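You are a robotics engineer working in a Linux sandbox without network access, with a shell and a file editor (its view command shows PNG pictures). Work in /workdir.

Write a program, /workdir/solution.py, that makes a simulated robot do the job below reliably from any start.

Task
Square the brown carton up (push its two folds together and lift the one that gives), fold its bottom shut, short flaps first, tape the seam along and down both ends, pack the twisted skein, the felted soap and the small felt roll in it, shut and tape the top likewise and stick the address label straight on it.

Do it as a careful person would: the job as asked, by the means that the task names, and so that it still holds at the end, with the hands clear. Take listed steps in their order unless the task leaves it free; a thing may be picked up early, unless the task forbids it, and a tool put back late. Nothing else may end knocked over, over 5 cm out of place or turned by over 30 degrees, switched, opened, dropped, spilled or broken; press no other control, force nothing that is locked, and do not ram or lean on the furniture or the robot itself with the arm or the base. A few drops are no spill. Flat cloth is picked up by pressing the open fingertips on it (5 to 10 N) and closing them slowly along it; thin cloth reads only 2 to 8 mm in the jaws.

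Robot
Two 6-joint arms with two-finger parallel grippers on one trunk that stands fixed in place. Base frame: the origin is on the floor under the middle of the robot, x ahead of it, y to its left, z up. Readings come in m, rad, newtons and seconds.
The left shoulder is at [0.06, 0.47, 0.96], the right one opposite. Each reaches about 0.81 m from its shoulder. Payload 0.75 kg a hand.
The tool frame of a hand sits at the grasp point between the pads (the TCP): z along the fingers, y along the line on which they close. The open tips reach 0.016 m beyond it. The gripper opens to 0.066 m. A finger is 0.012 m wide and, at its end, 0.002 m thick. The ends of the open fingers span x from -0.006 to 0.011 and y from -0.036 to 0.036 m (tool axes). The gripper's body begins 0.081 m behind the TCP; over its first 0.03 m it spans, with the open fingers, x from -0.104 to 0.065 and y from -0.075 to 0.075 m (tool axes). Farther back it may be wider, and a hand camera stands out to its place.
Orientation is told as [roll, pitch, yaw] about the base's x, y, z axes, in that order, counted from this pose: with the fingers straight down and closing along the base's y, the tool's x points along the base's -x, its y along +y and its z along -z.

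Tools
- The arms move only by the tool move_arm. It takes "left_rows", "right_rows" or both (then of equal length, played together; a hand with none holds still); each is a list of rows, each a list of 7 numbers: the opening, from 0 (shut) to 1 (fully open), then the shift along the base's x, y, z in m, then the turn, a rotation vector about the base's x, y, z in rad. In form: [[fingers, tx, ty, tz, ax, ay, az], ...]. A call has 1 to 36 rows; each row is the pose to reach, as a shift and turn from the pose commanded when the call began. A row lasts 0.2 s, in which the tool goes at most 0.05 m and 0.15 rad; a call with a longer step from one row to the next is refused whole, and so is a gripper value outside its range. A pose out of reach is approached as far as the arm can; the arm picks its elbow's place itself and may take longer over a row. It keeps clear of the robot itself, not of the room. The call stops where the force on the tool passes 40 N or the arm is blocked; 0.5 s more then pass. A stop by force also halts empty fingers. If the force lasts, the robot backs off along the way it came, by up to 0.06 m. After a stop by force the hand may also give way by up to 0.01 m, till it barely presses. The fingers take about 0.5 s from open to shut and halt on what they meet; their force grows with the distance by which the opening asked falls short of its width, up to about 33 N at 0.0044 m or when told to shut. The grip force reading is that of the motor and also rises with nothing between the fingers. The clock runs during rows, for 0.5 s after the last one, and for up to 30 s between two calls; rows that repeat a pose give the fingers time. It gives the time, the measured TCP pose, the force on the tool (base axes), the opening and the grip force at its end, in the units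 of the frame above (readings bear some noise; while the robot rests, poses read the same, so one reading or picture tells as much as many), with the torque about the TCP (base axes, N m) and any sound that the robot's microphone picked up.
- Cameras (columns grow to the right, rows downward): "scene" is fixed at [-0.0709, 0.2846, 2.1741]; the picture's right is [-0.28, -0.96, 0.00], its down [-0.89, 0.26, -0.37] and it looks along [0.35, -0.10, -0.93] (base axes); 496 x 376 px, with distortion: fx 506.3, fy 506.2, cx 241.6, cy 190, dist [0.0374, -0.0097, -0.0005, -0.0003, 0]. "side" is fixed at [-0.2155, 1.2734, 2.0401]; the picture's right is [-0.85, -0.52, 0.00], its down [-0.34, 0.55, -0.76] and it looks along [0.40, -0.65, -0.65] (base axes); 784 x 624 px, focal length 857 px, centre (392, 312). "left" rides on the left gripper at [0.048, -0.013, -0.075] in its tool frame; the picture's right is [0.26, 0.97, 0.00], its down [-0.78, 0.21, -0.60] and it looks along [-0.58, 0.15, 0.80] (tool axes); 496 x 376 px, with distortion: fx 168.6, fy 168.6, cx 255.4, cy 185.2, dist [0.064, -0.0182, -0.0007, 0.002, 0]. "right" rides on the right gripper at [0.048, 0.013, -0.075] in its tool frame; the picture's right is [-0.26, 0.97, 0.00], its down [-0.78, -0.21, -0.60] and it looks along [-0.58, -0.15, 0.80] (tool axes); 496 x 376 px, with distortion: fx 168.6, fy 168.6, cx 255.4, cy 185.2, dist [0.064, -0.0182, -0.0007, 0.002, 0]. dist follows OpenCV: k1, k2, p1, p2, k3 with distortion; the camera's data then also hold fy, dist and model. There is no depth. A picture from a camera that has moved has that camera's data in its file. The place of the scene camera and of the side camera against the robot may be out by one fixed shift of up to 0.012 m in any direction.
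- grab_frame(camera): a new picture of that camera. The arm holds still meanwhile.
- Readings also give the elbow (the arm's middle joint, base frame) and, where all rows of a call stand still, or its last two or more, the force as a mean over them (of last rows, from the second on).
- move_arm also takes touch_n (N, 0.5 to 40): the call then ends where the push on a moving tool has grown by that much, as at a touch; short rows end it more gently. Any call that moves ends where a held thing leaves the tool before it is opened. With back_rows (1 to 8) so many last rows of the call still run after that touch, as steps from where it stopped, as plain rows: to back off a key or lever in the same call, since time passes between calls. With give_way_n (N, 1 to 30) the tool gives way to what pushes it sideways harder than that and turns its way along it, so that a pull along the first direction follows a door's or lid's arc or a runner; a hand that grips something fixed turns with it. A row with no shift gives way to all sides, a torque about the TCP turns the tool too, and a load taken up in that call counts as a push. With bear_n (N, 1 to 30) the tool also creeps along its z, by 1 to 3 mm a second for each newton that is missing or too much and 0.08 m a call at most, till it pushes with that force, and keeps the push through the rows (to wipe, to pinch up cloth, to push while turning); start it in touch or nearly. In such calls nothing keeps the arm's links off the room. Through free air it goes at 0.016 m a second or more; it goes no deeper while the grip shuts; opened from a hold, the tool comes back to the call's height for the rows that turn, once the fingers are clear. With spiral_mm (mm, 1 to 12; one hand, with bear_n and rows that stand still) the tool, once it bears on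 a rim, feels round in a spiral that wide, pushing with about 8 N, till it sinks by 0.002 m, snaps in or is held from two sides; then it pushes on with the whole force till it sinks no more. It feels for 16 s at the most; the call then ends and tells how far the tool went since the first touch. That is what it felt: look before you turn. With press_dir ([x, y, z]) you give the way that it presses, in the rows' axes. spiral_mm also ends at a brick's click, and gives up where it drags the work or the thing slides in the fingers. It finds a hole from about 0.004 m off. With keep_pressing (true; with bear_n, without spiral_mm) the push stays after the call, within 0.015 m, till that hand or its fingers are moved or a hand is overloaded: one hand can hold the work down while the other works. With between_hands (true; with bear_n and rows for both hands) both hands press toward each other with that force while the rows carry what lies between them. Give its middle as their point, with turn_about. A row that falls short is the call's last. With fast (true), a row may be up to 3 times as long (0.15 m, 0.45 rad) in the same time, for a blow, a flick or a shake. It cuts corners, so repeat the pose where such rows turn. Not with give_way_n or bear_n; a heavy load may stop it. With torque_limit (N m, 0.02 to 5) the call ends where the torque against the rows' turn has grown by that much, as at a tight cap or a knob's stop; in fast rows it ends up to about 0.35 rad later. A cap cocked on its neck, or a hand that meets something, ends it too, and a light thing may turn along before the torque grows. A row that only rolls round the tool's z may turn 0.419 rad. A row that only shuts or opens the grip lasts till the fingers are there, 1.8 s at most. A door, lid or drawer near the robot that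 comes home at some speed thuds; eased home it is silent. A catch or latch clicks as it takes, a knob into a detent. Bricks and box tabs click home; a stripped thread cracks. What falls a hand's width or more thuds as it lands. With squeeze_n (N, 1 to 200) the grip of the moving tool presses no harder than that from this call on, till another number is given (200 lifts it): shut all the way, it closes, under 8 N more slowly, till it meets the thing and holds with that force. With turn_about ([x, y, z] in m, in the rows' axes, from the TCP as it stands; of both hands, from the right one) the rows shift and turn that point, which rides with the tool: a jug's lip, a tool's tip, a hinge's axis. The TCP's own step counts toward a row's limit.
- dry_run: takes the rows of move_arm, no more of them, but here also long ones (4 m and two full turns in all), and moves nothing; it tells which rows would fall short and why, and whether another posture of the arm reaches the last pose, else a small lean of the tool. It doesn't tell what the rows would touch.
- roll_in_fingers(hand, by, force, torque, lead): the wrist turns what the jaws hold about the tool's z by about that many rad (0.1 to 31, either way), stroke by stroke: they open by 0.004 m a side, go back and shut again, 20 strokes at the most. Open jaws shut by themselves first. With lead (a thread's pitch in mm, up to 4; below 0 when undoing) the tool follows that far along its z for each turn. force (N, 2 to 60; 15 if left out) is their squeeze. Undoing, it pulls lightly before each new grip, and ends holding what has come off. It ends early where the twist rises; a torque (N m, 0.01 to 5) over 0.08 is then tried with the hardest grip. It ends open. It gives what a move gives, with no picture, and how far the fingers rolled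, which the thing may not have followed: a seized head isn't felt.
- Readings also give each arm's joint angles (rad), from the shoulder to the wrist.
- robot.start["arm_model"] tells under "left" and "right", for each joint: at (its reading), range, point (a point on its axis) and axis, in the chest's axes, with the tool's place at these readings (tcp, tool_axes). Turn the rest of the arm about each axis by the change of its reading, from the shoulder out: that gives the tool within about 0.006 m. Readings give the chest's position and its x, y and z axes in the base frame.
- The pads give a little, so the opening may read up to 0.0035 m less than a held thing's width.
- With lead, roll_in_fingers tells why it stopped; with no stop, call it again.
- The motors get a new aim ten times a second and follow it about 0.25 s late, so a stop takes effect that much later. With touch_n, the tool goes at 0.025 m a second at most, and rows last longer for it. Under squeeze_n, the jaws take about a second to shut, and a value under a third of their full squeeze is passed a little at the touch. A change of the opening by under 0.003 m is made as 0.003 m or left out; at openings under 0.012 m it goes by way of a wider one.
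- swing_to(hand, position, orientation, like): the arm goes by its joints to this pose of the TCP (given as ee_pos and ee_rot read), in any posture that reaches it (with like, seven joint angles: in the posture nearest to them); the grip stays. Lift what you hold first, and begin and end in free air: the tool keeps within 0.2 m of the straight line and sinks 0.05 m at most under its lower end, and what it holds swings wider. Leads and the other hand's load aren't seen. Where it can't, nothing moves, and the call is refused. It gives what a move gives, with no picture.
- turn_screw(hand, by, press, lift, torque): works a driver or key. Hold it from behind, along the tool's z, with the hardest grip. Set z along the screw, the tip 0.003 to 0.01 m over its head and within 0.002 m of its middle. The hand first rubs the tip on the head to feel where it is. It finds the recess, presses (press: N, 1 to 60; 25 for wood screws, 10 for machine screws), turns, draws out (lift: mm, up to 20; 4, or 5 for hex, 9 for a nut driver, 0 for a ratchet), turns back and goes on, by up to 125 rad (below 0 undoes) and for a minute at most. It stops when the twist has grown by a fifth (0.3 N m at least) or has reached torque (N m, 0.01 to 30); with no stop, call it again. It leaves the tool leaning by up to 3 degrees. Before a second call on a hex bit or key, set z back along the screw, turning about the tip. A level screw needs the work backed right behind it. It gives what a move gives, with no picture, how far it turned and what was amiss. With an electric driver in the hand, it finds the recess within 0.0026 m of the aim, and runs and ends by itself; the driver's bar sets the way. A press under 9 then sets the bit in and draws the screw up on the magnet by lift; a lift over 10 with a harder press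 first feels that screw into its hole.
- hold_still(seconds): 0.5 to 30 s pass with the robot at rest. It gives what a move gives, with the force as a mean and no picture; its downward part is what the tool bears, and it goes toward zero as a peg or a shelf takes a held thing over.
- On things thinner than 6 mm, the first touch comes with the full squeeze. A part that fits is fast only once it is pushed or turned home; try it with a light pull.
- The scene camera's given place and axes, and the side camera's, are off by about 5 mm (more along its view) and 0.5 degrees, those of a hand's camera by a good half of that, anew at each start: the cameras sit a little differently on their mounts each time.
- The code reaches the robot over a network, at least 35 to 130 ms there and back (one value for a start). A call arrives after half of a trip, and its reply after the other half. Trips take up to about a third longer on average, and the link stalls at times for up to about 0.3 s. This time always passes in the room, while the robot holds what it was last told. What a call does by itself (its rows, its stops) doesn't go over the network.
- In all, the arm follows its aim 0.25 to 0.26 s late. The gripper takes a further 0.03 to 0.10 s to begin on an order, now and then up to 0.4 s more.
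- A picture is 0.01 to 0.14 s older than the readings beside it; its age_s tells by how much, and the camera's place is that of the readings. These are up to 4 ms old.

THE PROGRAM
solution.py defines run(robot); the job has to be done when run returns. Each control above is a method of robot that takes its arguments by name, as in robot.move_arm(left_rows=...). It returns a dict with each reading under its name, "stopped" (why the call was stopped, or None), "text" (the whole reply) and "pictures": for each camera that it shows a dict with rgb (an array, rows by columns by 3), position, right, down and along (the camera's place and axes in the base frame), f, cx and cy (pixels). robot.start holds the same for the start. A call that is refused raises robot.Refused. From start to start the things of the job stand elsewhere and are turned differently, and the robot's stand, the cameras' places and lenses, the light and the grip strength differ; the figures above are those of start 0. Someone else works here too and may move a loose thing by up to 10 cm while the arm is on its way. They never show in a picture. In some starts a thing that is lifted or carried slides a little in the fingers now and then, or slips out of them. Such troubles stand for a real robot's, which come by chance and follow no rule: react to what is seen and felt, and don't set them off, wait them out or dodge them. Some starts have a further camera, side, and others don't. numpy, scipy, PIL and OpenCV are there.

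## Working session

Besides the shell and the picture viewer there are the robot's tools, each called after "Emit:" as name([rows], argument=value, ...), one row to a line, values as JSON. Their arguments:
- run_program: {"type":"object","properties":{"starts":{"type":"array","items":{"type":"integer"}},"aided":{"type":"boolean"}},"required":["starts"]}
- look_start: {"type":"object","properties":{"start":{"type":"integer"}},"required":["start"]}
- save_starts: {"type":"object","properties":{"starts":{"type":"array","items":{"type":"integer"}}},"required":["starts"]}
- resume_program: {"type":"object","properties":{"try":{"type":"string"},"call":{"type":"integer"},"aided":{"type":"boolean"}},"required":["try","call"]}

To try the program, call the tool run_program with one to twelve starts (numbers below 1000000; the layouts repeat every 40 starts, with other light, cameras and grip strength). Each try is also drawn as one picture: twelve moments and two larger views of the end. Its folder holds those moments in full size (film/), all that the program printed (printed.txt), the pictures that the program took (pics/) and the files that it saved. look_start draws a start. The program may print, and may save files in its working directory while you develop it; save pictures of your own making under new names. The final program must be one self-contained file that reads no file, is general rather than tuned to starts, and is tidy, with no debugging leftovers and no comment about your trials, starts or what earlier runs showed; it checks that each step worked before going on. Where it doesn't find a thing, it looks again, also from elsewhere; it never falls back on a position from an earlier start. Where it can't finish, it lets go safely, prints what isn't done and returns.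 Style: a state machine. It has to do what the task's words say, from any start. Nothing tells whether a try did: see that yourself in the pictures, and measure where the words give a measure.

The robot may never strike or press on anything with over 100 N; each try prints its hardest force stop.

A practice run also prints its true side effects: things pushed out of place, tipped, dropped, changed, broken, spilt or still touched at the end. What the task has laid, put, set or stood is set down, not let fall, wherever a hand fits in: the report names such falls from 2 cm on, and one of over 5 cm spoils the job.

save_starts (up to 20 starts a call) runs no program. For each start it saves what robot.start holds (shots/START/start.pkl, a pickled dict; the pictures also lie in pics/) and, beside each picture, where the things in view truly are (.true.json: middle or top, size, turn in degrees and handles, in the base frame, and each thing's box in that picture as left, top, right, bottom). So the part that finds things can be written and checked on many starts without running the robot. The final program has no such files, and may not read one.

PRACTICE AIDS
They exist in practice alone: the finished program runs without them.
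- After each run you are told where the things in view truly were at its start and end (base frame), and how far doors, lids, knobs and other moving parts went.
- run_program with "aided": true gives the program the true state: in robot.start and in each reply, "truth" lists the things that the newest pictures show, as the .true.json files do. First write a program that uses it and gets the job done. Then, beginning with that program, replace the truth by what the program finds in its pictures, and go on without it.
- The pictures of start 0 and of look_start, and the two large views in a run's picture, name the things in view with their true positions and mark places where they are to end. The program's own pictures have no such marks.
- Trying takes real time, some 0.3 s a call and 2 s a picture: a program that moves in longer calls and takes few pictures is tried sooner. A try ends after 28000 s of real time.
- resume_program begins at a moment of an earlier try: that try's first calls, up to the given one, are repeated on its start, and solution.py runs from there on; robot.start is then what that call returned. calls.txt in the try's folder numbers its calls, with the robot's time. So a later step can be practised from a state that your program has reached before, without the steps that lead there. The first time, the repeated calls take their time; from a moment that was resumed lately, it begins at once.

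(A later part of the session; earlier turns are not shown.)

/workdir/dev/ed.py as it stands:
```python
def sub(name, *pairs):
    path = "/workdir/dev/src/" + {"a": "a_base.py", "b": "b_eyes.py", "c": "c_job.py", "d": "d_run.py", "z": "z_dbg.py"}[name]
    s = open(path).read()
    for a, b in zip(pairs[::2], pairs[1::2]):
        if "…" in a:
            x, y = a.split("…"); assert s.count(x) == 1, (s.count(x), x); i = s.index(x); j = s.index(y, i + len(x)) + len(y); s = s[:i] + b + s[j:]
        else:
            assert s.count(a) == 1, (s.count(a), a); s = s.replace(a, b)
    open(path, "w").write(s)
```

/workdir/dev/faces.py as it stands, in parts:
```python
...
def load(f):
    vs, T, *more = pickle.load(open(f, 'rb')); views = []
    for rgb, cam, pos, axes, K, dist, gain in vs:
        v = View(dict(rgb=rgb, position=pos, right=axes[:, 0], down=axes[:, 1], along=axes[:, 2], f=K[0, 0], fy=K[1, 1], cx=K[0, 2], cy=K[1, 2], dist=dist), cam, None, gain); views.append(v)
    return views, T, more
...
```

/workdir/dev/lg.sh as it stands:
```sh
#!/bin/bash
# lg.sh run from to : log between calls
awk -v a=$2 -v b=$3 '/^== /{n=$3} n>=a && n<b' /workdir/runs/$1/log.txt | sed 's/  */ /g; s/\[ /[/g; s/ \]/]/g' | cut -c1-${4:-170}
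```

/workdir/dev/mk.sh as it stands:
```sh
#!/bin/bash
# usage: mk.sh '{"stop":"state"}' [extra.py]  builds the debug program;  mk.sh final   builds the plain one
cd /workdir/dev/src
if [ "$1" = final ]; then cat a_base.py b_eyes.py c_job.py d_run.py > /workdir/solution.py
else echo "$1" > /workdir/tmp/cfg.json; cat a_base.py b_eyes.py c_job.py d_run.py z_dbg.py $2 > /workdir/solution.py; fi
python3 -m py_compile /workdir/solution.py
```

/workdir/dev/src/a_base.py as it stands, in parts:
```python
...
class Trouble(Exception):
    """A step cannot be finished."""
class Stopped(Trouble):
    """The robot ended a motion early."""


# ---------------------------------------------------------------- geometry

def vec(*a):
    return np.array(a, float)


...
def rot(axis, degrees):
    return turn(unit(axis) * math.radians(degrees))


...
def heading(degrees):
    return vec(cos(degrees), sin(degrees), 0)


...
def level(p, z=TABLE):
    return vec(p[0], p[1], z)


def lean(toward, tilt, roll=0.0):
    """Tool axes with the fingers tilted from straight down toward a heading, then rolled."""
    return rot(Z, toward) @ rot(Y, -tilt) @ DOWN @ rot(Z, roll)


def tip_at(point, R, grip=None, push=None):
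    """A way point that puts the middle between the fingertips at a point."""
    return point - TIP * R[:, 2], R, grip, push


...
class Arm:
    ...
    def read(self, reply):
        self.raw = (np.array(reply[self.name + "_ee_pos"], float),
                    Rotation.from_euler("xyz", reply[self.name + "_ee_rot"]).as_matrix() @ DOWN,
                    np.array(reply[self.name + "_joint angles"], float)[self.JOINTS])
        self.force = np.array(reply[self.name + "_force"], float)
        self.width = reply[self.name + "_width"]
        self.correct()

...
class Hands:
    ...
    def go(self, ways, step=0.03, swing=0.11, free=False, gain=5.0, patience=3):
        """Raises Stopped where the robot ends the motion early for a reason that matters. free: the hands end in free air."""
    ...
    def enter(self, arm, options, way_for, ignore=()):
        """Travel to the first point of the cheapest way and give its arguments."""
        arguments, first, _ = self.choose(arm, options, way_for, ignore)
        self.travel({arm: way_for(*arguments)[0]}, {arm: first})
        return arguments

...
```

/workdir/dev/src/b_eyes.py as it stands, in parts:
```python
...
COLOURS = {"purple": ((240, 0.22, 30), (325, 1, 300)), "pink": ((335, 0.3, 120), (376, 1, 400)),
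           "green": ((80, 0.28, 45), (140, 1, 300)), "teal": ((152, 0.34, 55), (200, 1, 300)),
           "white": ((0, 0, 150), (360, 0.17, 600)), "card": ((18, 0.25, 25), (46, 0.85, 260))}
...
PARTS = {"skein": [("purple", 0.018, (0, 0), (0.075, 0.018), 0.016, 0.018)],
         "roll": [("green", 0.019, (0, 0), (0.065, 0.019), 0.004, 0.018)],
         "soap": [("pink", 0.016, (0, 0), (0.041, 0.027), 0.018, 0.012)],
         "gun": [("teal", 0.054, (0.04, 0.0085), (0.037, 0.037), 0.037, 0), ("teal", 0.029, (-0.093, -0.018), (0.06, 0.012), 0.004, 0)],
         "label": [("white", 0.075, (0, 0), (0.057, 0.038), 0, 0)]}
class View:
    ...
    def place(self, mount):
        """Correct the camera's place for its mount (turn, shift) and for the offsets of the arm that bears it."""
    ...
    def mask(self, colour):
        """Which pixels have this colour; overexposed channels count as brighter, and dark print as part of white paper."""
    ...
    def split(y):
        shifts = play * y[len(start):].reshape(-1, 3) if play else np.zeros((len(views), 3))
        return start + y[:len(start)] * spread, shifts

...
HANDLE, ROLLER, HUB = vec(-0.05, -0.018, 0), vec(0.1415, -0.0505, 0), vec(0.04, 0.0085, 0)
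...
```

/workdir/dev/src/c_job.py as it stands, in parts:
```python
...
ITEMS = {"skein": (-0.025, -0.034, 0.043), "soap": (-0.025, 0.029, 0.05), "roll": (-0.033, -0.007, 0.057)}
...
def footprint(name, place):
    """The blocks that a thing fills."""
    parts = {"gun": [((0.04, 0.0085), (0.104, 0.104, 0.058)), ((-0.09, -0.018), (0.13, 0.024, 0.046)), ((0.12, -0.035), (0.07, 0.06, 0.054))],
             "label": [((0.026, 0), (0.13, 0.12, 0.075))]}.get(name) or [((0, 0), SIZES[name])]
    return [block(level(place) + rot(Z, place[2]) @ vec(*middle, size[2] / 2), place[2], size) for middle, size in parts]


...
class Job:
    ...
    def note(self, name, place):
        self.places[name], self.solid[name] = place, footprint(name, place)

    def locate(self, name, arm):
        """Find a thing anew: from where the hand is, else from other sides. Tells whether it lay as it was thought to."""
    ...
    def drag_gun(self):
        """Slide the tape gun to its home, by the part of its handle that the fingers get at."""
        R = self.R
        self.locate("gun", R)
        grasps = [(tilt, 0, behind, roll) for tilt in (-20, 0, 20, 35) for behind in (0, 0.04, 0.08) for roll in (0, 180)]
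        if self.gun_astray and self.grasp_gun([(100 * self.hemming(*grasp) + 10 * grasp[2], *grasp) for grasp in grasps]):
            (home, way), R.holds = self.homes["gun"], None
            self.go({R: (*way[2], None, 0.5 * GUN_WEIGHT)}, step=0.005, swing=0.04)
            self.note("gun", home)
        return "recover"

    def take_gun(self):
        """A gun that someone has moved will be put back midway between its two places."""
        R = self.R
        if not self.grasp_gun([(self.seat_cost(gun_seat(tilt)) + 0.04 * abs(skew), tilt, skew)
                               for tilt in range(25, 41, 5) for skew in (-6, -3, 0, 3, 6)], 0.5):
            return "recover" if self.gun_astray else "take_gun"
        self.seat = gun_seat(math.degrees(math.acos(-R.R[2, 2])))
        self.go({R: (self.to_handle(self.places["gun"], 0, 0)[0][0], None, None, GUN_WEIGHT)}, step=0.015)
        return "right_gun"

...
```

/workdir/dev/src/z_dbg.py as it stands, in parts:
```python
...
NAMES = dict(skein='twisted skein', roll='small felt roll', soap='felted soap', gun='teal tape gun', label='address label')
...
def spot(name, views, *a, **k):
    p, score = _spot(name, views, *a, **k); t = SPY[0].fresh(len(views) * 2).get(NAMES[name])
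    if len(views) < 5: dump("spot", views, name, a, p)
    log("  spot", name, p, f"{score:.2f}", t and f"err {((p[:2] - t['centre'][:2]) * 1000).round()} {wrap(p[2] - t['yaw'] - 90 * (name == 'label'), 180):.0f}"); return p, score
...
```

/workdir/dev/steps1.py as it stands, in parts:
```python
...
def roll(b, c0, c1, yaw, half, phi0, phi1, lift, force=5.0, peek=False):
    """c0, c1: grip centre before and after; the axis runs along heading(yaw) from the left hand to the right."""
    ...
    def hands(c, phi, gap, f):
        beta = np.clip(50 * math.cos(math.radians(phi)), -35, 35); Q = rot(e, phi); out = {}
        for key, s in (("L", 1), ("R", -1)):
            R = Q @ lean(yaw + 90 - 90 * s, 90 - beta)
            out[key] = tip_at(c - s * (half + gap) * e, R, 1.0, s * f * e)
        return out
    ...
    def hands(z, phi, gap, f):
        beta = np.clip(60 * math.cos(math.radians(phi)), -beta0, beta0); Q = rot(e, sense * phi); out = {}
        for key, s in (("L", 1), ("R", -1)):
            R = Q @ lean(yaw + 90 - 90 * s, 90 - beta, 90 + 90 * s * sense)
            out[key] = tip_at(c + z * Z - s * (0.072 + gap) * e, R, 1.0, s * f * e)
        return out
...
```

```bash
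cd /workdir && sed -n 1,175p dev/src/b_eyes.py; grep -n "^def \|^class " dev/src/b_eyes.py; sed -n 695,716p dev/src/c_job.py
```

```text
# ---------------------------------------------------------------- pictures

CARD = vec(170, 136, 99)
# Lowest and highest hue, saturation and brightness, once the carton has been made to look like CARD.
COLOURS = {"purple": ((240, 0.22, 30), (325, 1, 300)), "pink": ((335, 0.3, 120), (376, 1, 400)),
           "green": ((80, 0.28, 45), (140, 1, 300)), "teal": ((152, 0.34, 55), (200, 1, 300)),
           "white": ((0, 0, 150), (360, 0.17, 600)), "card": ((18, 0.25, 25), (46, 0.85, 260))}
# Parts of things: colour, height, middle, half sizes, corner radius, and half the width of a paper band round it.
PARTS = {"skein": [("purple", 0.018, (0, 0), (0.075, 0.018), 0.016, 0.018)],
         "roll": [("green", 0.019, (0, 0), (0.065, 0.019), 0.004, 0.018)],
         "soap": [("pink", 0.016, (0, 0), (0.041, 0.027), 0.018, 0.012)],
         "gun": [("teal", 0.054, (0.04, 0.0085), (0.037, 0.037), 0.037, 0), ("teal", 0.029, (-0.093, -0.018), (0.06, 0.012), 0.004, 0)],
         "label": [("white", 0.075, (0, 0), (0.057, 0.038), 0, 0)]}


class View:
    """One picture, with the place of its camera."""

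    def __init__(self, picture, camera, arm=None, gain=1.0):
        self.rgb, self.camera, self.arm, self.gain = np.ascontiguousarray(picture["rgb"]), camera, arm, gain
        self.given = np.array(picture["position"], float), np.column_stack([picture[k] for k in ("right", "down", "along")])
        self.K = np.array([[picture["f"], 0, picture["cx"]], [0, picture.get("fy", picture["f"]), picture["cy"]], [0, 0, 1]])
        self.dist = np.array(picture.get("dist", np.zeros(5)), float)
        if arm:
            self.raw, self.model = arm.raw, arm.fk(arm.raw[2])[:2]
        smooth = cv2.GaussianBlur(self.rgb.astype(np.float32), (0, 0), 0.8)
        self.log = np.log(smooth + 10)
        bright, dull = smooth.max(axis=2), smooth.min(axis=2)
        grey = ((bright < 115) & (bright - dull < 0.18 * bright + 5)).astype(np.uint8)
        self.robot = cv2.dilate(cv2.morphologyEx(grey, cv2.MORPH_OPEN, np.ones((4, 4))), np.ones((5, 5)))
        self.position, self.axes = self.given
        self.responses = {}

    def place(self, mount):
        """Correct the camera's place for its mount (turn, shift) and for the offsets of the arm that bears it."""
        position, axes = self.given
        position, axes = position + axes @ mount[3:], axes @ turn(mount[:3])
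        if self.arm:
            (p, _, q), (p0, R0) = self.raw, self.model
            p1, R1 = self.arm.pose(q + self.arm.offset)
            position, axes = p + p1 - p0 + R1 @ R0.T @ (position - p), R1 @ R0.T @ axes
        self.position, self.axes = position, axes
        return self

    def project(self, points):
        local = (points - self.position) @ self.axes
        depth = np.maximum(local[..., 2], 1e-6)
        x, y = local[..., 0] / depth, local[..., 1] / depth
        k1, k2, p1, p2, k3 = self.dist
        r2 = np.minimum(x * x + y * y, 4.0)
        scale = 1 + r2 * (k1 + r2 * (k2 + r2 * k3))
        u = (x * scale + 2 * p1 * x * y + p2 * (r2 + 2 * x * x)) * self.K[0, 0] + self.K[0, 2]
        v = (y * scale + 2 * p2 * x * y + p1 * (r2 + 2 * y * y)) * self.K[1, 1] + self.K[1, 2]
        return np.where((r2 < 4.0)[..., None], np.stack([u, v], axis=-1), -1e3)

    def bearings(self, pixels):
        """Directions in the camera's own axes."""
        flat = cv2.undistortPoints(np.asarray(pixels, float).reshape(-1, 1, 2), self.K, self.dist)[:, 0]
        return units(np.column_stack([flat, np.ones(len(flat))]))

    def on_plane(self, pixels, z):
        rays = self.bearings(pixels) @ self.axes.T
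        return self.position + rays * ((z - self.position[2]) / np.minimum(rays[:, 2:], -1e-3))

    @staticmethod
    def at(image, pixels, outside=0):
        column, row = np.rint(pixels[..., 0]).astype(int), np.rint(pixels[..., 1]).astype(int)
        inside = (column > 1) & (row > 1) & (column < image.shape[1] - 2) & (row < image.shape[0] - 2)
        values = image[row * inside, column * inside]
        values[~inside] = outside
        return values

    def clear(self, pixels):
        return self.at(self.robot, pixels, 1) == 0

    def mask(self, colour):
        """Which pixels have this colour; overexposed channels count as brighter, and dark print as part of white paper."""
        raw = cv2.GaussianBlur(self.rgb, (0, 0), 0.6)
        rgb = (raw * self.gain).astype(np.float32)
        brighter = rgb.max(axis=2, keepdims=True) if colour == "white" else 1.25 * rgb
        hsv = cv2.cvtColor(np.where(raw > 247, brighter, rgb), cv2.COLOR_RGB2HSV)
        low, high = COLOURS[colour]
        hsv[..., 0] = (hsv[..., 0] - low[0]) % 360 + low[0]
        mask = ((hsv >= low) & (hsv <= high)).all(axis=2).astype(np.uint8)
        if colour == "white":
            cv2.drawContours(mask, cv2.findContours(mask, cv2.RETR_EXTERNAL, cv2.CHAIN_APPROX_SIMPLE)[0], -1, 1, -1)
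        return mask

    def shows(self, colour, points):
        """1 where points have this colour, -1 where they have another, 0 where they can't be seen."""
        pixels = self.project(points)
        return np.where(self.at(self.mask(colour), pixels) > 0, 1.0, -1.0 * self.clear(pixels))

    def sees(self, points, panels):
        """Which points no panel (corner and two sides) hides."""
        seen = np.ones(len(points), bool)
        away = np.linalg.norm(points - self.position, axis=1)
        for corner, a, b in panels:
            inverse = np.linalg.inv(np.column_stack([a, b, np.cross(a, b)]))
            eye, ray = inverse @ (self.position - corner), (points - self.position) @ inverse.T
            k = -eye[2] / np.where(np.abs(ray[:, 2]) < 1e-9, 1e-9, ray[:, 2])
            hit = eye[:2] + k[:, None] * ray[:, :2]
            seen &= ~((k > 0) & ((1 - k) * away > 0.008) & (np.abs(hit - 0.5) < 0.51).all(axis=1))
        return seen

    def across(self, points, tangents):
        """Pixels of points on edges, and the directions across these edges."""
        pixels = self.project(points)
        along = units(self.project(points + 0.001 * tangents) - pixels)
        return pixels, along[..., ::-1] * [1, -1]

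    def edges(self, shape, window):
        """For the shape's points that show an edge within the window: their numbers and the planes that hold the edges."""
        points, tangents, panels = shape
        pixels, normals = self.across(points, tangents)
        which = np.flatnonzero(self.clear(pixels) & self.sees(points, panels))
        if not len(which):
            return which, np.zeros((0, 3)), 0
        pixels, normals = pixels[which], normals[which]
        width = np.clip(window * self.K[0, 0] / np.linalg.norm(points[which] - self.position, axis=1), 1.2, 9.0)[:, None]
        steps = np.arange(-16, 16.1, 0.5)
        line = (pixels[:, None] + steps[:, None] * normals[:, None]).astype(np.float32)
        profile = cv2.remap(self.log, line[..., 0], line[..., 1], cv2.INTER_LINEAR, borderMode=cv2.BORDER_REPLICATE)
        slope = np.linalg.norm(np.gradient(profile, axis=1), axis=2) * self.clear(line)
        weight = np.minimum(slope, 0.12) * np.exp(-0.5 * (steps / width) ** 2)
        found = weight.max(axis=1) > 0.018
        off = (weight ** 4 @ steps) / ((weight ** 4).sum(axis=1) + 1e-20)
        spot, along = pixels + off[:, None] * normals, normals[:, ::-1] * [1, -1]
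        return which[found], units(np.cross(self.bearings(spot), self.bearings(spot + along)))[found], len(which)

    def gaps(self, points, planes):
        """How far points lie off the planes of their edges, in units of the expected error."""
        local = (points - self.position) @ self.axes
        return (local * planes).sum(axis=1) / (0.0008 + 0.3 * np.linalg.norm(local, axis=1) / self.K[0, 0])

    def response(self, spread):
        """For six directions, how much of an edge lies within so many pixels, over what is usual around."""
        if spread in self.responses:
            return self.responses[spread]
        gx, gy = (cv2.Sobel(self.log, -1, *order, scale=0.125) for order in ((1, 0), (0, 1)))
        slopes = [np.linalg.norm(gx * cos(a) + gy * sin(a), axis=2) for a in range(0, 180, 30)]
        size = 2 * int(spread) + 1
        maps = []
        for k, slope in enumerate(slopes):
            edge = np.clip((slope - slopes[k - 3] - 0.008) / 0.05, 0, 1) * (self.robot == 0)
            edge = cv2.GaussianBlur(cv2.dilate(edge.astype(np.float32), np.ones((size, size))), (0, 0), 0.5 + 0.5 * spread)
            maps.append((edge - cv2.blur(edge, (8 * size + 9,) * 2)) * (self.robot == 0))
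        return self.responses.setdefault(spread, np.stack(maps, axis=-1))

    def match(self, response, points, tangents):
        """The response at points on edges."""
        pixels, normals = self.across(points, tangents)
        bins = np.rint(np.arctan2(normals[..., 1], normals[..., 0]) / math.radians(30)).astype(int) % 6
        return np.take_along_axis(self.at(response, pixels), bins[..., None], axis=-1)[..., 0]


def soften(residuals, scale):
    """Residuals whose squares grow only slowly beyond the scale, so that strays count little."""
    return scale * np.sign(residuals) * np.sqrt(np.log1p((residuals / scale) ** 2))


def outline(lines, panels=()):
    """A shape: points along lines (start, end, number of points), their directions, and the panels that may hide them."""
    points = [a + np.outer((np.arange(n) + 0.5) / n, b - a) for a, b, n in lines]
    return np.vstack(points), np.vstack([np.tile(unit(b - a), (n, 1)) for a, b, n in lines]), list(panels)


def moved(shape, t, R):
    points, tangents, panels = shape
    return points @ R.T + t, tangents @ R.T, [(R @ c + t, R @ a, R @ b) for c, a, b in panels]


def placed(shape, x, y, yaw):
18:class View:
159:def soften(residuals, scale):
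164:def outline(lines, panels=()):
170:def moved(shape, t, R):
175:def placed(shape, x, y, yaw):
179:def search(shape, views, guess, span, turn_span, step):
200:def refine(shape_of, start, spread, views, windows=(0.007, 0.004, 0.003, 0.002), play=0.0):
224:def stencil(part, yaw, cell, size):
235:def period(name):
240:def spot(name, views, guess, span, base=TABLE):
264:def label_offset(view, place):
276:def flat_carton():
287:def find_flat(views, guess, span, turn_span):
299:class Carton:
431:def find_carton(cartons, views, flaps, widest):
444:def gun_seat(tilt, twist=0.0, roll=0.0, *slid):
450:def find_held_gun(view, p, R):
473:def matches(views):
491:class Eyes:
566:def table_front(views):
        carton.flaps[:] = 90
        self.watch(R, flaps=[LEFT])
        if carton.flaps[LEFT] < 40 or abs(L.tip[2] - carton.top[2]) > 0.009 or self.astray:
            raise Trouble("the long flaps have not gone down as they should")
        return "take_gun"

    # ------------------------------------------------------------ taping

    def to_handle(self, place, tilt, skew, behind=0.0, roll=180):
        """The way down to the tape gun's handle; it slants where the arm would be too stretched to lift the gun."""
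        p, axes = level(place, TABLE + 0.029) + rot(Z, place[2]) @ (HANDLE - behind * X), lean(place[2] + skew, tilt, roll)
        back = ramp(self.R.range_to(p), 0.56, 0.63, 0, 0.06) * heading(place[2])
        return [(p + z * Z - k * back, axes, 0.85) for z, k in ((0.13, 1), (0.062, 0), (0, 0))]

    @property
    def gun_astray(self):
        return norm((self.places["gun"] - self.homes["gun"][0]) * vec(1, 1, 0.0015)) > 0.02

    def hemming(self, *grasp):
        """How deep the hand at the gun's handle, fingers and all, would reach into what stands around."""
        return overlap(self.R.balls(*self.to_handle(self.places["gun"], *grasp)[2]), self.solid["label"] + self.solid.get("carton", []))
```

```bash
cd /workdir && python3 - <<'EOF'
import cv2, numpy as np
d='runs/172_start179/pics/'
ims=[cv2.imread(d+n+'.png') for n in ('310_right','314_right','317_right','320_right','311_scene')]
s=cv2.resize(ims[4][70:195,290:455],(496,376),interpolation=cv2.INTER_CUBIC)
ims=ims+[s]
cv2.imwrite('tmp/a.png',np.vstack([np.hstack(ims[:3]),np.hstack(ims[3:])]))
EOF
sed -n 224,263p dev/src/b_eyes.py; sed -n 438,472p dev/src/b_eyes.py; ls runs/172_start179 | grep -v "pkl\|key" | head -20
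```

```text
def stencil(part, yaw, cell, size):
    """Weights on a grid: 1 on the turned part, -1 in a margin round it."""
    _, _, middle, half, radius, band = part
    steps = cell * np.arange(-size, size + 1)
    local = np.abs(np.stack(np.meshgrid(steps, steps, indexing="ij"), axis=-1) @ rot(Z, yaw)[:2, :2] - middle)
    out = local - half + radius
    gap = np.linalg.norm(np.maximum(out, 0), axis=2) + np.minimum(out.max(axis=2), 0) - radius
    weight = np.interp(gap, [-0.004, 0.004, 0.009, 0.013], [1, -1, -1, 0])
    return (weight * (local[..., 0] >= band)).astype(np.float32)


def period(name):
    """The turn after which a thing looks the same again."""
    return 360 if name == "gun" else 180


def spot(name, views, guess, span, base=TABLE):
    """The place (x, y, yaw) of a thing within a span of a guess, by its colours; and how well it shows."""
    parts = PARTS[name]
    radius = max(norm(np.abs(part[2]) + part[3]) for part in parts) + 0.013
    place, yaws = vec(*guess[:2], 0), np.arange(-0.5, 0.5, 7.5 / period(name)) * period(name)
    for cell, span in ((0.005, span), (0.002, 0.016)):
        size, reach = round(radius / cell), round(span / cell)
        steps = cell * np.arange(-size - reach, size + reach + 1)
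        grid = np.stack(np.meshgrid(place[0] + steps, place[1] + steps, [base], indexing="ij"), axis=-1)[:, :, 0]
        scores, whole = 0.0, 0.0
        for part in parts:
            shown = np.array([view.shows(part[0], grid + part[1] * Z) for view in views])
            seen = np.abs(shown).sum(axis=0)
            evidence = ((shown.sum(axis=0) + seen) / (2 * seen + 1e-6) - 0.3 * (seen > 0)).astype(np.float32)
            stencils = [stencil(part, place[2] + yaw, cell, size) for yaw in yaws]
            scores = scores + np.array([cv2.matchTemplate(evidence, s, cv2.TM_CCORR) for s in stencils])
            whole += (stencils[0] * ((stencils[0] > 0) - 0.3)).sum()
        weight = np.maximum(0.0, scores - scores.max() + (1e-6 if cell > 0.002 else 0.04) * whole)
        shifts = steps[size:-size]
        place += [np.sum(weight * axis) / weight.sum() for axis in (shifts[:, None], shifts, yaws[:, None, None])]
        yaws = np.arange(-15, 15.1, 1.5)
    return place, scores.max() / whole


    return fits[0]


HANDLE, ROLLER, HUB = vec(-0.05, -0.018, 0), vec(0.1415, -0.0505, 0), vec(0.04, 0.0085, 0)


def gun_seat(tilt, twist=0.0, roll=0.0, *slid):
    """The tape gun's origin and axes in the frame of the tool that holds it."""
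    axes = rot(Z, twist) @ lean(0, tilt, 180).T @ rot(X, roll)
    return -axes @ (HANDLE + (slid or NONE)), axes


def find_held_gun(view, p, R):
    """The tape gun's seat in the tool at p, R, and how well it shows."""
    def rim(radius, z, angles=range(0, 360, 8)):
        return [(HUB + z * Z + radius * heading(a - 4), HUB + z * Z + radius * heading(a + 4), 1) for a in angles]

    def seated(numbers):
        return moved(moved(shape, *gun_seat(*numbers)), p, R)

    shape = outline(rim(0.0364, 0.0235) + rim(0.053, 0.0235) + rim(0.053, -0.0238, range(140, 200, 6))
                    + [(vec(-0.144, y, 0.0136), vec(-0.022, y, 0.0136), 20) for y in (-0.0288, -0.0088)]
                    + [(vec(x, -0.025, 0.0136), vec(x, -0.013, 0.0136), 6) for x in (-0.1496, -0.0185)])
    view.robot[:] = 0
    guesses = [(tilt, twist, 0, slid, 0, 0) for tilt in range(10, 61, 3) for twist in range(-15, 16, 3) for slid in (-0.006, 0.002, 0.01)]
    points, tangents, _ = map(np.array, zip(*map(seated, guesses)))
    best = None, -1.0
    for k in np.argsort(-view.match(view.response(3), points, tangents).sum(axis=1))[:40]:
        fit = refine(seated, guesses[k], (8, 5, 2, 0.01, 0.003, 0.005), [view], (0.008, 0.005, 0.003, 0.002, 0.0015))
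        best = max(best, fit, key=lambda fit: fit[1])
        if best[1] > 0.785:
            break
    return gun_seat(*best[0]), best[1]


calls.txt
film
film.png
forces.txt
log.txt
pics
printed.txt
solution.py
```

View /workdir/tmp/a.png

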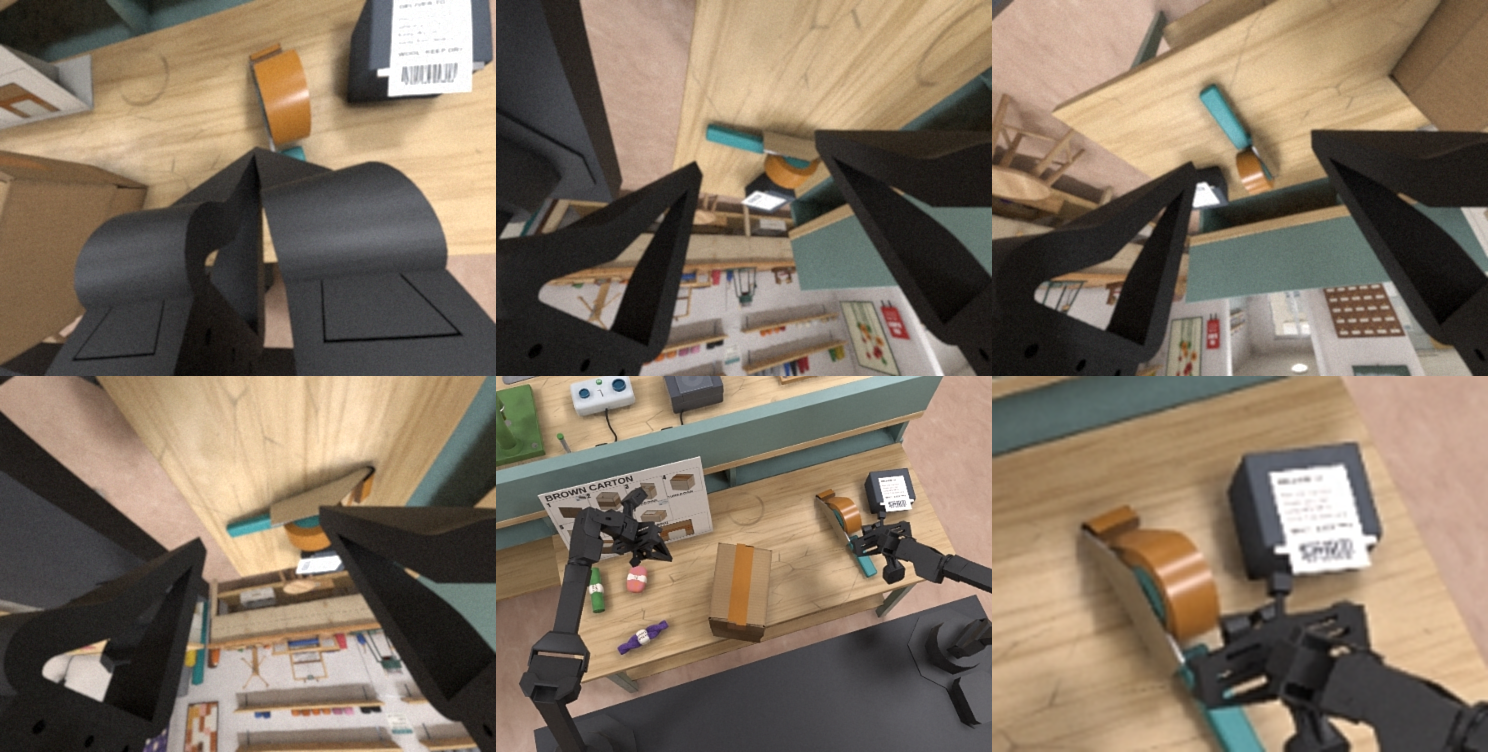

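```bash
cd /workdir && grep -n "spot" dev/src/z_dbg.py | cut -c1-220; grep -n "def dump\|def load\|def undump" -A8 dev/src/z_dbg.py | head -40; ls runs/172_start179 | grep spot | tr '\n' ' '; sed -n 1,14p dev/faces.py
```

```text
125:_spot = spot
141:def spot(name, views, *a, **k):
142:    p, score = _spot(name, views, *a, **k); t = SPY[0].fresh(len(views) * 2).get(NAMES[name])
143:    if len(views) < 5: dump("spot", views, name, a, p)
144:    log("  spot", name, p, f"{score:.2f}", t and f"err {((p[:2] - t['centre'][:2]) * 1000).round()} {wrap(p[2] - t['yaw'] - 90 * (name == 'label'), 180):.0f}"); return p, score
97:def dump(tag, views, *more):
98-    pickle.dump(([(v.rgb, v.camera, v.position, v.axes, v.K, v.dist, v.gain) for v in views], SPY[0].fresh(len(views)), *more), open(f"{tag}{SPY[0].n:03d}.pkl", "wb"))
99-def carton_error(c, numbers, T):
100-    k = Carton(c.pose, 0, 0, 0); k.numbers = numbers; out = []
101-    for f in range(4):
102-        m = k.crease(f)[0]
103-        t = min((t for n, t in T.items() if n.endswith("flap")), key=lambda t: norm(m - t["pivot"]), default=None)
104-        out.append("?" if not t or norm(m - t["pivot"]) > 0.045 else f"{'{:.0f},{:.0f},{:.0f}'.format(*((m - t['pivot']) * 1000))}@{numbers[4 + f]:.0f}/{t['now']:.0f}")
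105-    return " ".join(out)
spot034.pkl spot036.pkl spot224.pkl spot226.pkl spot281.pkl spot285.pkl spot288.pkl spot291.pkl spot297.pkl spot300.pkl spot303.pkl spot306.pkl spot312.pkl spot315.pkl spot318.pkl spot321.pkl spot327.pkl spot330.pkl spot333.pkl spot336.pkl spot400.pkl spot402.pkl spot429.pkl spot431.pkl spot459.pkl spot461.pkl spot574.pkl spot577.pkl spot580.pkl spot583.pkl spot591.pkl spot594.pkl spot597.pkl spot600.pkl spot608.pkl spot611.pkl spot614.pkl spot617.pkl spot625.pkl spot628.pkl spot631.pkl spot634.pkl """usage: faces.py dump.pkl ... : rectified far wall, top, near wall per view"""
exec(open('/workdir/dev/off.py').read())
def load(f):
    vs, T, *more = pickle.load(open(f, 'rb')); views = []
    for rgb, cam, pos, axes, K, dist, gain in vs:
        v = View(dict(rgb=rgb, position=pos, right=axes[:, 0], down=axes[:, 1], along=axes[:, 2], f=K[0, 0], fy=K[1, 1], cx=K[0, 2], cy=K[1, 2], dist=dist), cam, None, gain); views.append(v)
    return views, T, more
def unfolded(c, v):
    s = np.arange(-0.21, 0.21, 0.001); y = np.arange(-0.08, 0.08, 0.001)
    P = np.stack(np.broadcast_arrays(np.clip(s, -0.109, 0.109)[None], -y[:, None], -np.maximum(np.abs(s) - 0.109, 0)[None]), -1) @ rot(Z, c.yaw).T + c.top
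    px = v.project(P).astype(np.float32); im = cv2.remap(v.rgb, px[..., 0], px[..., 1], cv2.INTER_LINEAR)
    loc = (v.position - c.top) @ rot(Z, c.yaw)
    if loc[0] < 0.115: im[:, s > 0.109] = 0
    if loc[0] > -0.115: im[:, s < -0.109] = 0
```

```bash
cd /workdir && cat > tmp/sg.py <<'EOF'
exec(open('/workdir/dev/off.py').read())
exec('def load(f):'+open('/workdir/dev/faces.py').read().split('def load(f):')[1].split('def unfolded')[0])
import glob
views,T,more=load('runs/172_start179/spot281.pkl')
print({k:v for k,v in T.get('teal tape gun').items()})
for v,pts in ((views[0],[(285,110),(275,70),(296,100),(200,100),(60,230),(330,140)]),(views[1],[(350,135),(345,125),(245,210),(280,180),(225,220)])):
    rgb=(cv2.GaussianBlur(v.rgb,(0,0),0.6)*v.gain).astype(np.float32); hsv=cv2.cvtColor(rgb,cv2.COLOR_RGB2HSV)
    print([hsv[y,x].round(2).tolist() for x,y in pts])
COLOURS['orange']=((15,0.6,60),(38,1,400))
PARTS['upended gun']=[("orange",0.1,(0.035,0),(0.04,0.024),0.004,0),("teal",0.027,(-0.088,0),(0.063,0.016),0.004,0)]
period=lambda name: 360 if 'gun' in name else 180
ims=[]
for f in sorted(glob.glob('runs/172_start179/spot*.pkl')):
    views,T,more=load(f)
    if more[0]!='gun': continue
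    p,s=spot('upended gun',views,more[1][0],0.13)
    print(f[-7:-4],len(views),p.round(3),round(s,2))
    if f[-7:-4] in('281','288','297'):
        for v in views[-2:]:
            im=v.rgb.copy(); im[v.mask('orange')>0]=(255,0,0); im[v.mask('teal')>0]=(0,0,255); ims.append(im[...,::-1])
cv2.imwrite('tmp/a.png',np.vstack([np.hstack(ims[0::2]),np.hstack(ims[1::2])]))
EOF
python3 tmp/sg.py 2>&1 | head -24
```

```text
{'name': 'teal tape gun', 'centre': [0.481, -0.367, 0.786], 'size': [0.307, 0.125, 0.058], 'yaw': 8.0, 'tilt': 90, 'foot_top_z': [0.706, 0.865], 'handles': [[0.391, -0.379, 0.758]], 'n': 281}
[[28.360000610351562, 0.6700000166893005, 180.38999938964844], [30.75, 0.7400000095367432, 192.6699981689453], [22.56999969482422, 0.36000001430511475, 220.05999755859375], [32.18000030517578, 0.38999998569488525, 207.77999877929688], [28.809999465942383, 0.49000000953674316, 121.83000183105469], [31.010000228881836, 0.33000001311302185, 215.3300018310547]]
[[26.0, 0.46000000834465027, 210.57000732421875], [29.68000030517578, 0.7099999785423279, 171.5399932861328], [29.440000534057617, 0.7099999785423279, 177.6999969482422], [31.110000610351562, 0.3499999940395355, 203.3800048828125], [30.200000762939453, 0.4399999976158142, 158.19000244140625]]
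224 2 [ 0.5 -0.3  1.6] 0.41
226 1 [ 0.5 -0.3  4.4] 0.4
281 2 [ 0.4 -0.4  5.3] 0.41
285 4 [ 0.5 -0.4  4.1] 0.61
288 4 [ 0.5 -0.4  6.6] 0.5
291 4 [ 0.5 -0.4  7.1] 0.45
297 2 [ 0.5 -0.4  6.2] 0.63
300 4 [ 0.5 -0.4  5.6] 0.62
303 4 [ 0.5 -0.4  6.7] 0.5
306 4 [ 0.5 -0.4  7.1] 0.44
312 2 [ 0.5 -0.4  6.4] 0.63
315 4 [ 0.5 -0.4  5.5] 0.62
318 4 [ 0.5 -0.4  6.6] 0.5
321 4 [ 0.5 -0.4  6.9] 0.44
327 2 [ 0.5 -0.4  6.2] 0.62
330 4 [ 0.5 -0.4  5.5] 0.62
333 4 [ 0.5 -0.4  6.5] 0.5
336 4 [ 0.5 -0.4  6.9] 0.44
574 2 [ 0.5 -0.4  7.9] 0.53
577 4 [ 0.5 -0.4  4.2] 0.52
580 4 [ 0.5 -0.4  6.7] 0.5
```

View /workdir/tmp/a.png

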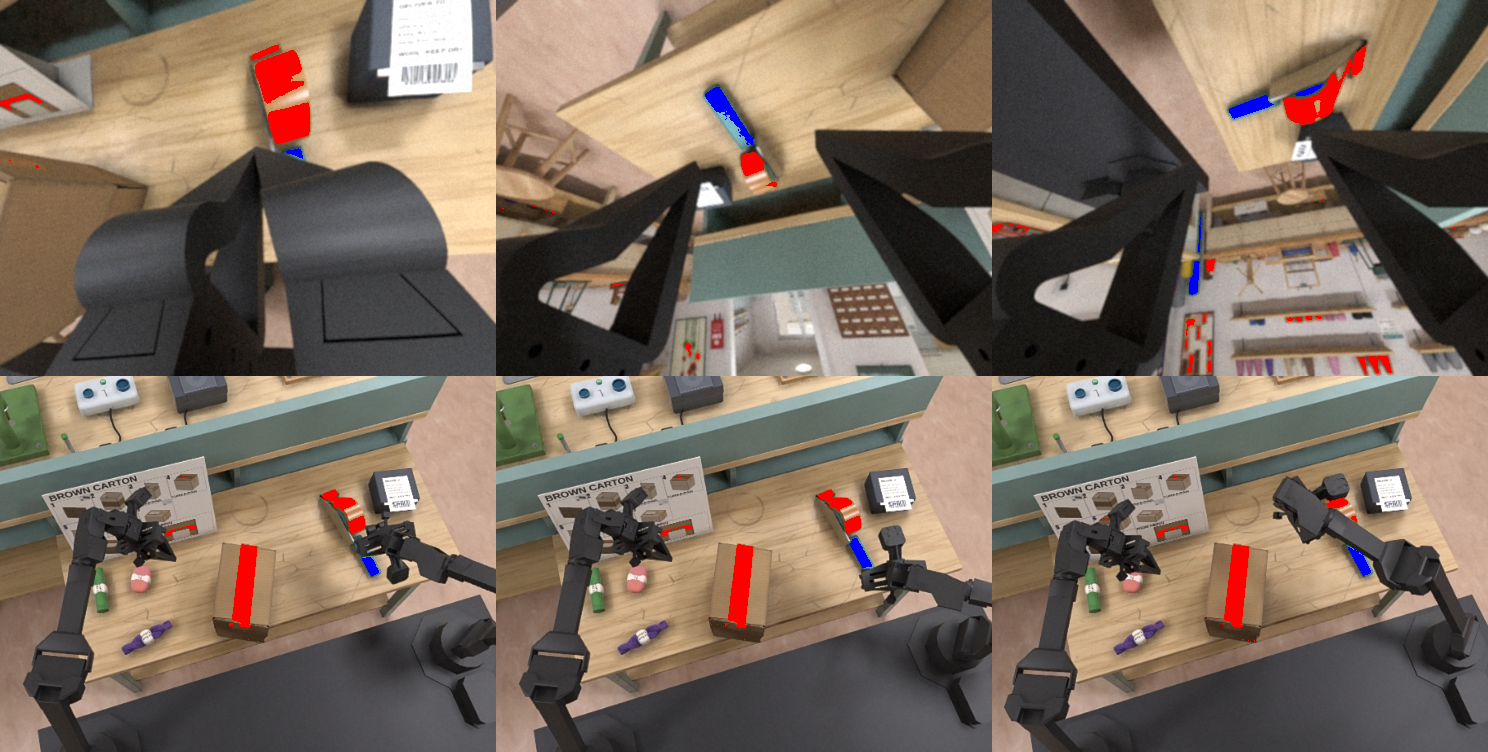

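```bash
cd /workdir && cat > tmp/sg2.py <<'EOF'
exec(open('/workdir/tmp/sg.py').read().split("views,T,more=load")[0])
COLOURS['orange']=((15,0.58,60),(38,1,400))
period=lambda name: 360 if 'gun' in name else 180
D=[load(f'runs/172_start179/spot{n}.pkl') for n in (224,281,285,288,291,297,574,577)]
for h,hl,hh in ((0.1,0.04,0.027),(0.085,0.045,0.027),(0.075,0.05,0.022),(0.06,0.053,0.02)):
    PARTS['upended gun']=[("orange",h,(0.04,0),(hl,0.026),0.004,0),("teal",hh,(-0.088,0),(0.063,0.016),0.004,0)]
    R=[spot('upended gun',v,m[1][0],0.13) for v,T,m in D]
    print(h,[(round(s,2),*((p-(0.481,-0.367,8))*(1000,1000,1)).round().astype(int).tolist()) for p,s in R])
EOF
python3 tmp/sg2.py | sed 's/np.float[0-9]*//g'; grep -n "NAMES *=" dev/src/z_dbg.py | cut -c1-200; grep -n "PARTS\|raise Trouble(f\"the {name} is not" dev/src/[bc]*.py | cut -c1-140
```

```text
0.1 [((0.39), 10, 39, -6), ((0.42), -37, 6, -3), ((0.61), -9, 8, -4), ((0.51), -9, 11, -2), ((0.45), -10, 12, -1), ((0.64), -13, 9, -2), ((0.52), -2, 6, 0), ((0.52), -8, 8, -3)]
0.085 [((0.37), 12, 40, -6), ((0.47), -22, 5, -4), ((0.64), -6, 6, -5), ((0.51), -8, 7, -4), ((0.47), -11, 8, -3), ((0.65), -11, 5, -5), ((0.57), -4, 4, -2), ((0.56), -5, 5, -5)]
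0.075 [((0.35), 15, 40, -6), ((0.51), -9, 4, -4), ((0.63), -6, 3, -5), ((0.52), -9, 3, -4), ((0.5), -10, 4, -4), ((0.67), -8, 0, -6), ((0.59), -7, 3, -2), ((0.57), -5, 3, -4)]
0.06 [((0.32), 14, 41, -5), ((0.51), -5, 2, -5), ((0.61), -7, 0, -6), ((0.53), -10, -1, -6), ((0.51), -9, 0, -6), ((0.63), -4, -5, -9), ((0.59), -6, 1, -3), ((0.55), -7, 0, -6)]
124:NAMES = dict(skein='twisted skein', roll='small felt roll', soap='felted soap', gun='teal tape gun', label='address label')
dev/src/b_eyes.py:11:PARTS = {"skein": [("purple", 0.018, (0, 0), (0.075, 0.018), 0.016, 0.018)],
dev/src/b_eyes.py:242:    parts = PARTS[name]
dev/src/b_eyes.py:266:    _, height, _, half, *_ = PARTS["label"][0]
dev/src/c_job.py:179:        raise Trouble(f"the {name} is not to be seen")
dev/src/c_job.py:277:        for name in PARTS:
dev/src/c_job.py:1008:        self.packed |= {name for name in ITEMS if name in self.homes and (view.shows(PARTS[name][0][0], floor) > 0).su
dev/src/c_job.py:1084:        place, score = spot("label", views, self.carton.top, 0.06, self.carton.top[2] - PARTS["label"][0][1])
```

```bash
cd /workdir && python3 - <<'EOF'
exec(open('/workdir/dev/ed.py').read())
sub("a", '''    """The robot ended a motion early."""
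''', '''    """The robot ended a motion early."""


class Unseen(Trouble):
    """A thing does not show in the pictures."""
''')
sub("b", '''"card": ((18, 0.25, 25), (46, 0.85, 260))}''', '''"card": ((18, 0.25, 25), (46, 0.85, 260)),
           "orange": ((15, 0.58, 60), (38, 1, 400))}''',
 '''         "label": [("white"''', '''         "standing gun": [("orange", 0.075, (0.04, 0), (0.05, 0.026), 0.004, 0), ("teal", 0.027, (-0.09, 0), (0.063, 0.016), 0.004, 0)],
         "label": [("white"''',
 'return 360 if name == "gun" else 180', 'return 360 if name.endswith("gun") else 180')
sub("c", 'raise Trouble(f"the {name} is not to be seen")', 'raise Unseen(f"the {name} is not to be seen")',
 '        for name in PARTS:\n', '        for name in (*ITEMS, "gun", "label"):\n',
 '''             "label": [((0.026, 0)''', '''             "standing gun": [((0, 0), (0.3, 0.06, 0.11))],
             "label": [((0.026, 0)''',
 '''        R = self.R
        self.locate("gun", R)
        grasps =''', '''        R = self.R
        try:
            self.locate("gun", R)
        except Unseen:
            return "lay_gun"
        grasps =''',
 '''    def take_gun(self):''', '''    def lay_gun(self):
        """A tape gun that has come to stand on its roller is tipped back onto its side, by the top of its roll."""
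        R, name = self.R, "standing gun"

        def way(tilt):
            points = [level(place) + rot(Z, place[2]) @ vec(HUB[0], y, z)
                      for y, z in ((-0.05, 0.15), (-0.05, 0.092), (-0.025, 0.092), (0.04, 0.105), (0.035, 0.18))]
            return [tip_at(point, lean(place[2], tilt), 0) for point in points]

        self.places[name] = self.places["gun"]
        self.locate(name, R)
        place, self.solid["gun"] = self.places.pop(name), self.solid.pop(name)
        self.go({R: way(*self.hands.enter(R, [(0.01 * tilt, tilt) for tilt in (0, 15, 30, 45)], way))}, step=0.008)
        self.note("gun", place + 0.07 * heading(place[2] + 90))
        return "drag_gun"

    def take_gun(self):''')
sub("z", "gun='teal tape gun', label='address label')", "gun='teal tape gun', label='address label'); NAMES['standing gun'] = NAMES['gun']")
EOF
grep -n "is not to be seen" dev/src/c_job.py; dev/mk.sh '{"max":8,"lines":2,"stop":"tip_over"}'
```

```text
180:        raise Unseen(f"the {name} is not to be seen")
263:        raise Trouble("the lying carton is not to be seen")
```

Emit:
resume_program(try="172_start179", call=279, aided=true)

```text
start 179: the program ran to its end; ended at 665 s after 108 calls; force stops 0; side effects: none; picture: runs/173_start179/film.png
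truly, at the start (base frame, m): twisted skein middle [0.348, 0.301, 0.758], turned -75.0 degrees; brown carton inside top [0.413, 0.042, 0.813], turned -105.0 degrees; felted soap middle [0.514, 0.214, 0.756], turned -52.0 degrees; small felt roll middle [0.524, 0.399, 0.759], turned 176.0 degrees; address label middle [0.539, -0.529, 0.815], turned -100.0 degrees; brown carton back bottom flap middle [0.337, -0.082, 0.751], turned to 0.0 degrees (shut 90.0, open 0.0); brown carton back wall middle [0.421, -0.104, 0.751], turned to 178.0 degrees (shut 90.0, open 0.0); brown carton left bottom flap middle [0.386, 0.086, 0.748], turned to 0.0 degrees (shut 90.0, open 0.0); brown carton back top flap middle [0.504, -0.126, 0.751], turned to 0.0 degrees (shut 90.0, open 0.0); brown carton front bottom flap middle [0.373, 0.053, 0.742], turned to 0.0 degrees (shut 90.0, open 0.0); brown carton left wall middle [0.465, 0.065, 0.748], turned to 2.0 degrees (shut 90.0, open 0.0); brown carton front top flap middle [0.54, 0.009, 0.742], turned to 0.0 degrees (shut 90.0, open 0.0); leaflet middle [0.677, 0.23, 0.887], turned -91.0 degrees; teal tape gun middle [0.49, -0.312, 0.769], turned 4.0 degrees; brown carton left top flap middle [0.545, 0.044, 0.748], turned to 0.0 degrees (shut 90.0, open 0.0); bobbin winder plug middle [0.802, 0.26, 0.995], turned 90.0 degrees
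truly, at the end (base frame, m): brown carton middle [0.309, -0.033, 0.861], turned -30.0 degrees; twisted skein middle [0.348, 0.301, 0.758], turned -75.0 degrees; brown carton inside top [0.345, 0.029, 0.906], turned -30.0 degrees; felted soap middle [0.523, 0.28, 0.756], turned -25.0 degrees; small felt roll middle [0.524, 0.399, 0.759], turned 176.0 degrees; address label middle [0.539, -0.529, 0.815], turned -100.0 degrees; brown carton right bottom flap middle [0.41, -0.007, 0.908], turned to 90.0 degrees (shut 90.0, open 0.0); brown carton left bottom flap middle [0.285, 0.062, 0.908], turned to 90.0 degrees (shut 90.0, open 0.0); brown carton left wall middle [0.256, 0.081, 0.861], turned to 87.2 degrees (shut 90.0, open 0.0); brown carton right wall middle [0.44, -0.027, 0.861], turned to 87.2 degrees (shut 90.0, open 0.0); brown carton front bottom flap middle [0.327, -0.002, 0.912], turned to 90.3 degrees (shut 90.0, open 0.0); brown carton back bottom flap middle [0.369, 0.057, 0.912], turned to 90.3 degrees (shut 90.0, open 0.0); brown carton back wall middle [0.387, 0.088, 0.861], turned to 92.8 degrees (shut 90.0, open 0.0); brown carton right top flap middle [0.439, -0.026, 0.779], turned to 1.1 degrees (shut 90.0, open 0.0); brown carton left top flap middle [0.255, 0.082, 0.779], turned to -1.2 degrees (shut 90.0, open 0.0); teal tape gun middle [0.488, -0.31, 0.769], turned 4.0 degrees
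truly, parts that move: brown carton back bottom flap turns from 90 (shut) to 0 (open) degrees: 0 at the start, 0 to 90.4 on the way, 90.3 at the end; brown carton back wall turns from 90 (shut) to 0 (open) degrees: 178 at the start, 45 to 178 on the way, 92.8 at the end; brown carton left bottom flap turns from 90 (shut) to 0 (open) degrees: 0 at the start, -1.4 to 104.4 on the way, 90 at the end; brown carton back top flap turns from 90 (shut) to 0 (open) degrees: 0 at the start, -1.5 to 2.3 on the way, 1.4 at the end; brown carton front bottom flap turns from 90 (shut) to 0 (open) degrees: 0 at the start, -4.8 to 90.6 on the way, 90.3 at the end; brown carton left wall turns from 90 (shut) to 0 (open) degrees: 2 at the start, 2 to 135 on the way, 87.2 at the end; brown carton front top flap turns from 90 (shut) to 0 (open) degrees: 0 at the start, 0 to 20.8 on the way, 7.3 at the end; brown carton left top flap turns from 90 (shut) to 0 (open) degrees: 0 at the start, -2.1 to 0 on the way, -1.2 at the end
resumed 172_start179/state279.key drag_gun 0.001
drag_gun@279 lay_gun@291 drag_gun@295 lay_gun@306 drag_gun@310 lay_gun@321 drag_gun@325 lay_gun@336 drag_gun@340 lay_gun@351 drag_gun@361 recover@371 inspect@375 check_tape@379 tip_over@387 -> tip_over
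```

```bash
cd /workdir && grep -A7 "== lay_gun" runs/173_start179/log.txt | cut -c1-160 | sed -n '1,16p;36,50p'; dev/lg.sh 173_start179 351 362 160 | tail -16
```

```text
== lay_gun 291
  spot standing gun [ 0.471 -0.361  1.103] 0.55 err [-10.   6.] -7
  choose right [0.0] [0.1 0.4 1.5 0.  1.2 0.1] 0.08
 [294 490s travel:558] r [ 0.511 -0.411  0.891] e[-1 -1  1] r0 F[0 0 2] w0.0
 [295 497s lay_gun:1896] r [ 0.51  -0.323  0.917] e[-1  2 -3] r0 F[ 1  0 -4] w0.0
== drag_gun 295
  spot gun [ 0.357 -0.38  75.248] 0.26 err [-117.  -66.] 49
 [298 501s travel:558] r [ 0.365 -0.164  0.967] e[ 2  0 -4] r0 F[6 7 0] w0.066
--
== lay_gun 306
  spot standing gun [ 0.465 -0.313 17.809] 0.52 err [-9.  1.] -8
  choose right [0.0] [ 0.3  0.5  1.4  0.   1.3 -0.1] 0.08
 [309 521s travel:558] r [ 0.52  -0.347  0.891] e[2 2 1] r0 F[2 2 2] w0.0
 [310 528s lay_gun:1896] r [ 0.491 -0.268  0.916] e[-1  0 -4] r1 F[ 0  0 -5] w0.0
== drag_gun 310
  spot gun [ 0.328 -0.352 36.685] 0.26 err [-123.  -84.] -6
--
== lay_gun 351
  spot standing gun [ 0.377 -0.225 68.523] 0.44 err [-16. -12.] 2
 [354 613s travel:558] r [ 0.251 -0.069  0.969] e[-1  0 -2] r0 F[ 2 10  0] w0.066
  spot standing gun [  0.361   0.023 154.576] 0.45 err [-32. 236.] 88
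 [357 618s travel:558] r [ 0.196 -0.183  0.974] e[ 2 -1  3] r1 F[1 6 1] w0.066
  spot standing gun [ 0.381 -0.209 67.623] 0.47 err [-12.   4.] 1
  choose right [0.0] [ 0.6  0.5  1.4  0.   1.2 -0.6] 0.08
 [360 624s travel:558] r [ 0.441 -0.192  0.889] e[-1  0 -1] r0 F[1 0 2] w0.0
 spot standing gun [0.361 0.023 154.576] 0.45 err [-32. 236.] 88
 [357 618s travel:558] r [0.196 -0.183 0.974] e[2 -1 3] r1 F[1 6 1] w0.066
 spot standing gun [0.381 -0.209 67.623] 0.47 err [-12. 4.] 1
 choose right [0.0] [0.6 0.5 1.4 0. 1.2 -0.6] 0.08
 [360 624s travel:558] r [0.441 -0.192 0.889] e[-1 0 -1] r0 F[1 0 2] w0.0
 [361 631s lay_gun:1896] r [0.364 -0.159 0.919] e[1 0 -1] r1 F[0 0 -4] w0.0
== drag_gun 361
 spot gun [0.344 -0.189 66.364] 0.85 err [-8. 3.] 0
 choose right [0.0, 0.0, 0.0, 0.0] [0.7 0.1 2. 0. 1.1 -0.5] 0.01
 [364 634s travel:558] r [0.341 -0.243 0.883] e[0 -1 0] r0 F[1 0 2] w0.0558
 spot gun [0.343 -0.189 66.41] 0.79 err [-9. 3.] 0
 [367 636s reach_for:1326] r [0.34 -0.243 0.815] e[1 -1 0] r0 F[1 1 3] w0.0558
 spot gun [0.341 -0.189 67.862] 0.60 err [-11. 3.] 2
 [369 638s grasp_gun:1862] r [0.34 -0.241 0.752] e[0 0 -1] r0 F[2 1 4] w0.0558
 [370 640s jaws:427] r [0.34 -0.242 0.751] e[0 0 -2] r0 F[2 3 8] w0.0218
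 [371 646s drag_gun:1880] r [0.432 -0.326 0.752] e[-1 1 -1] r1 F[-6 -2 -1] w0.0218
```

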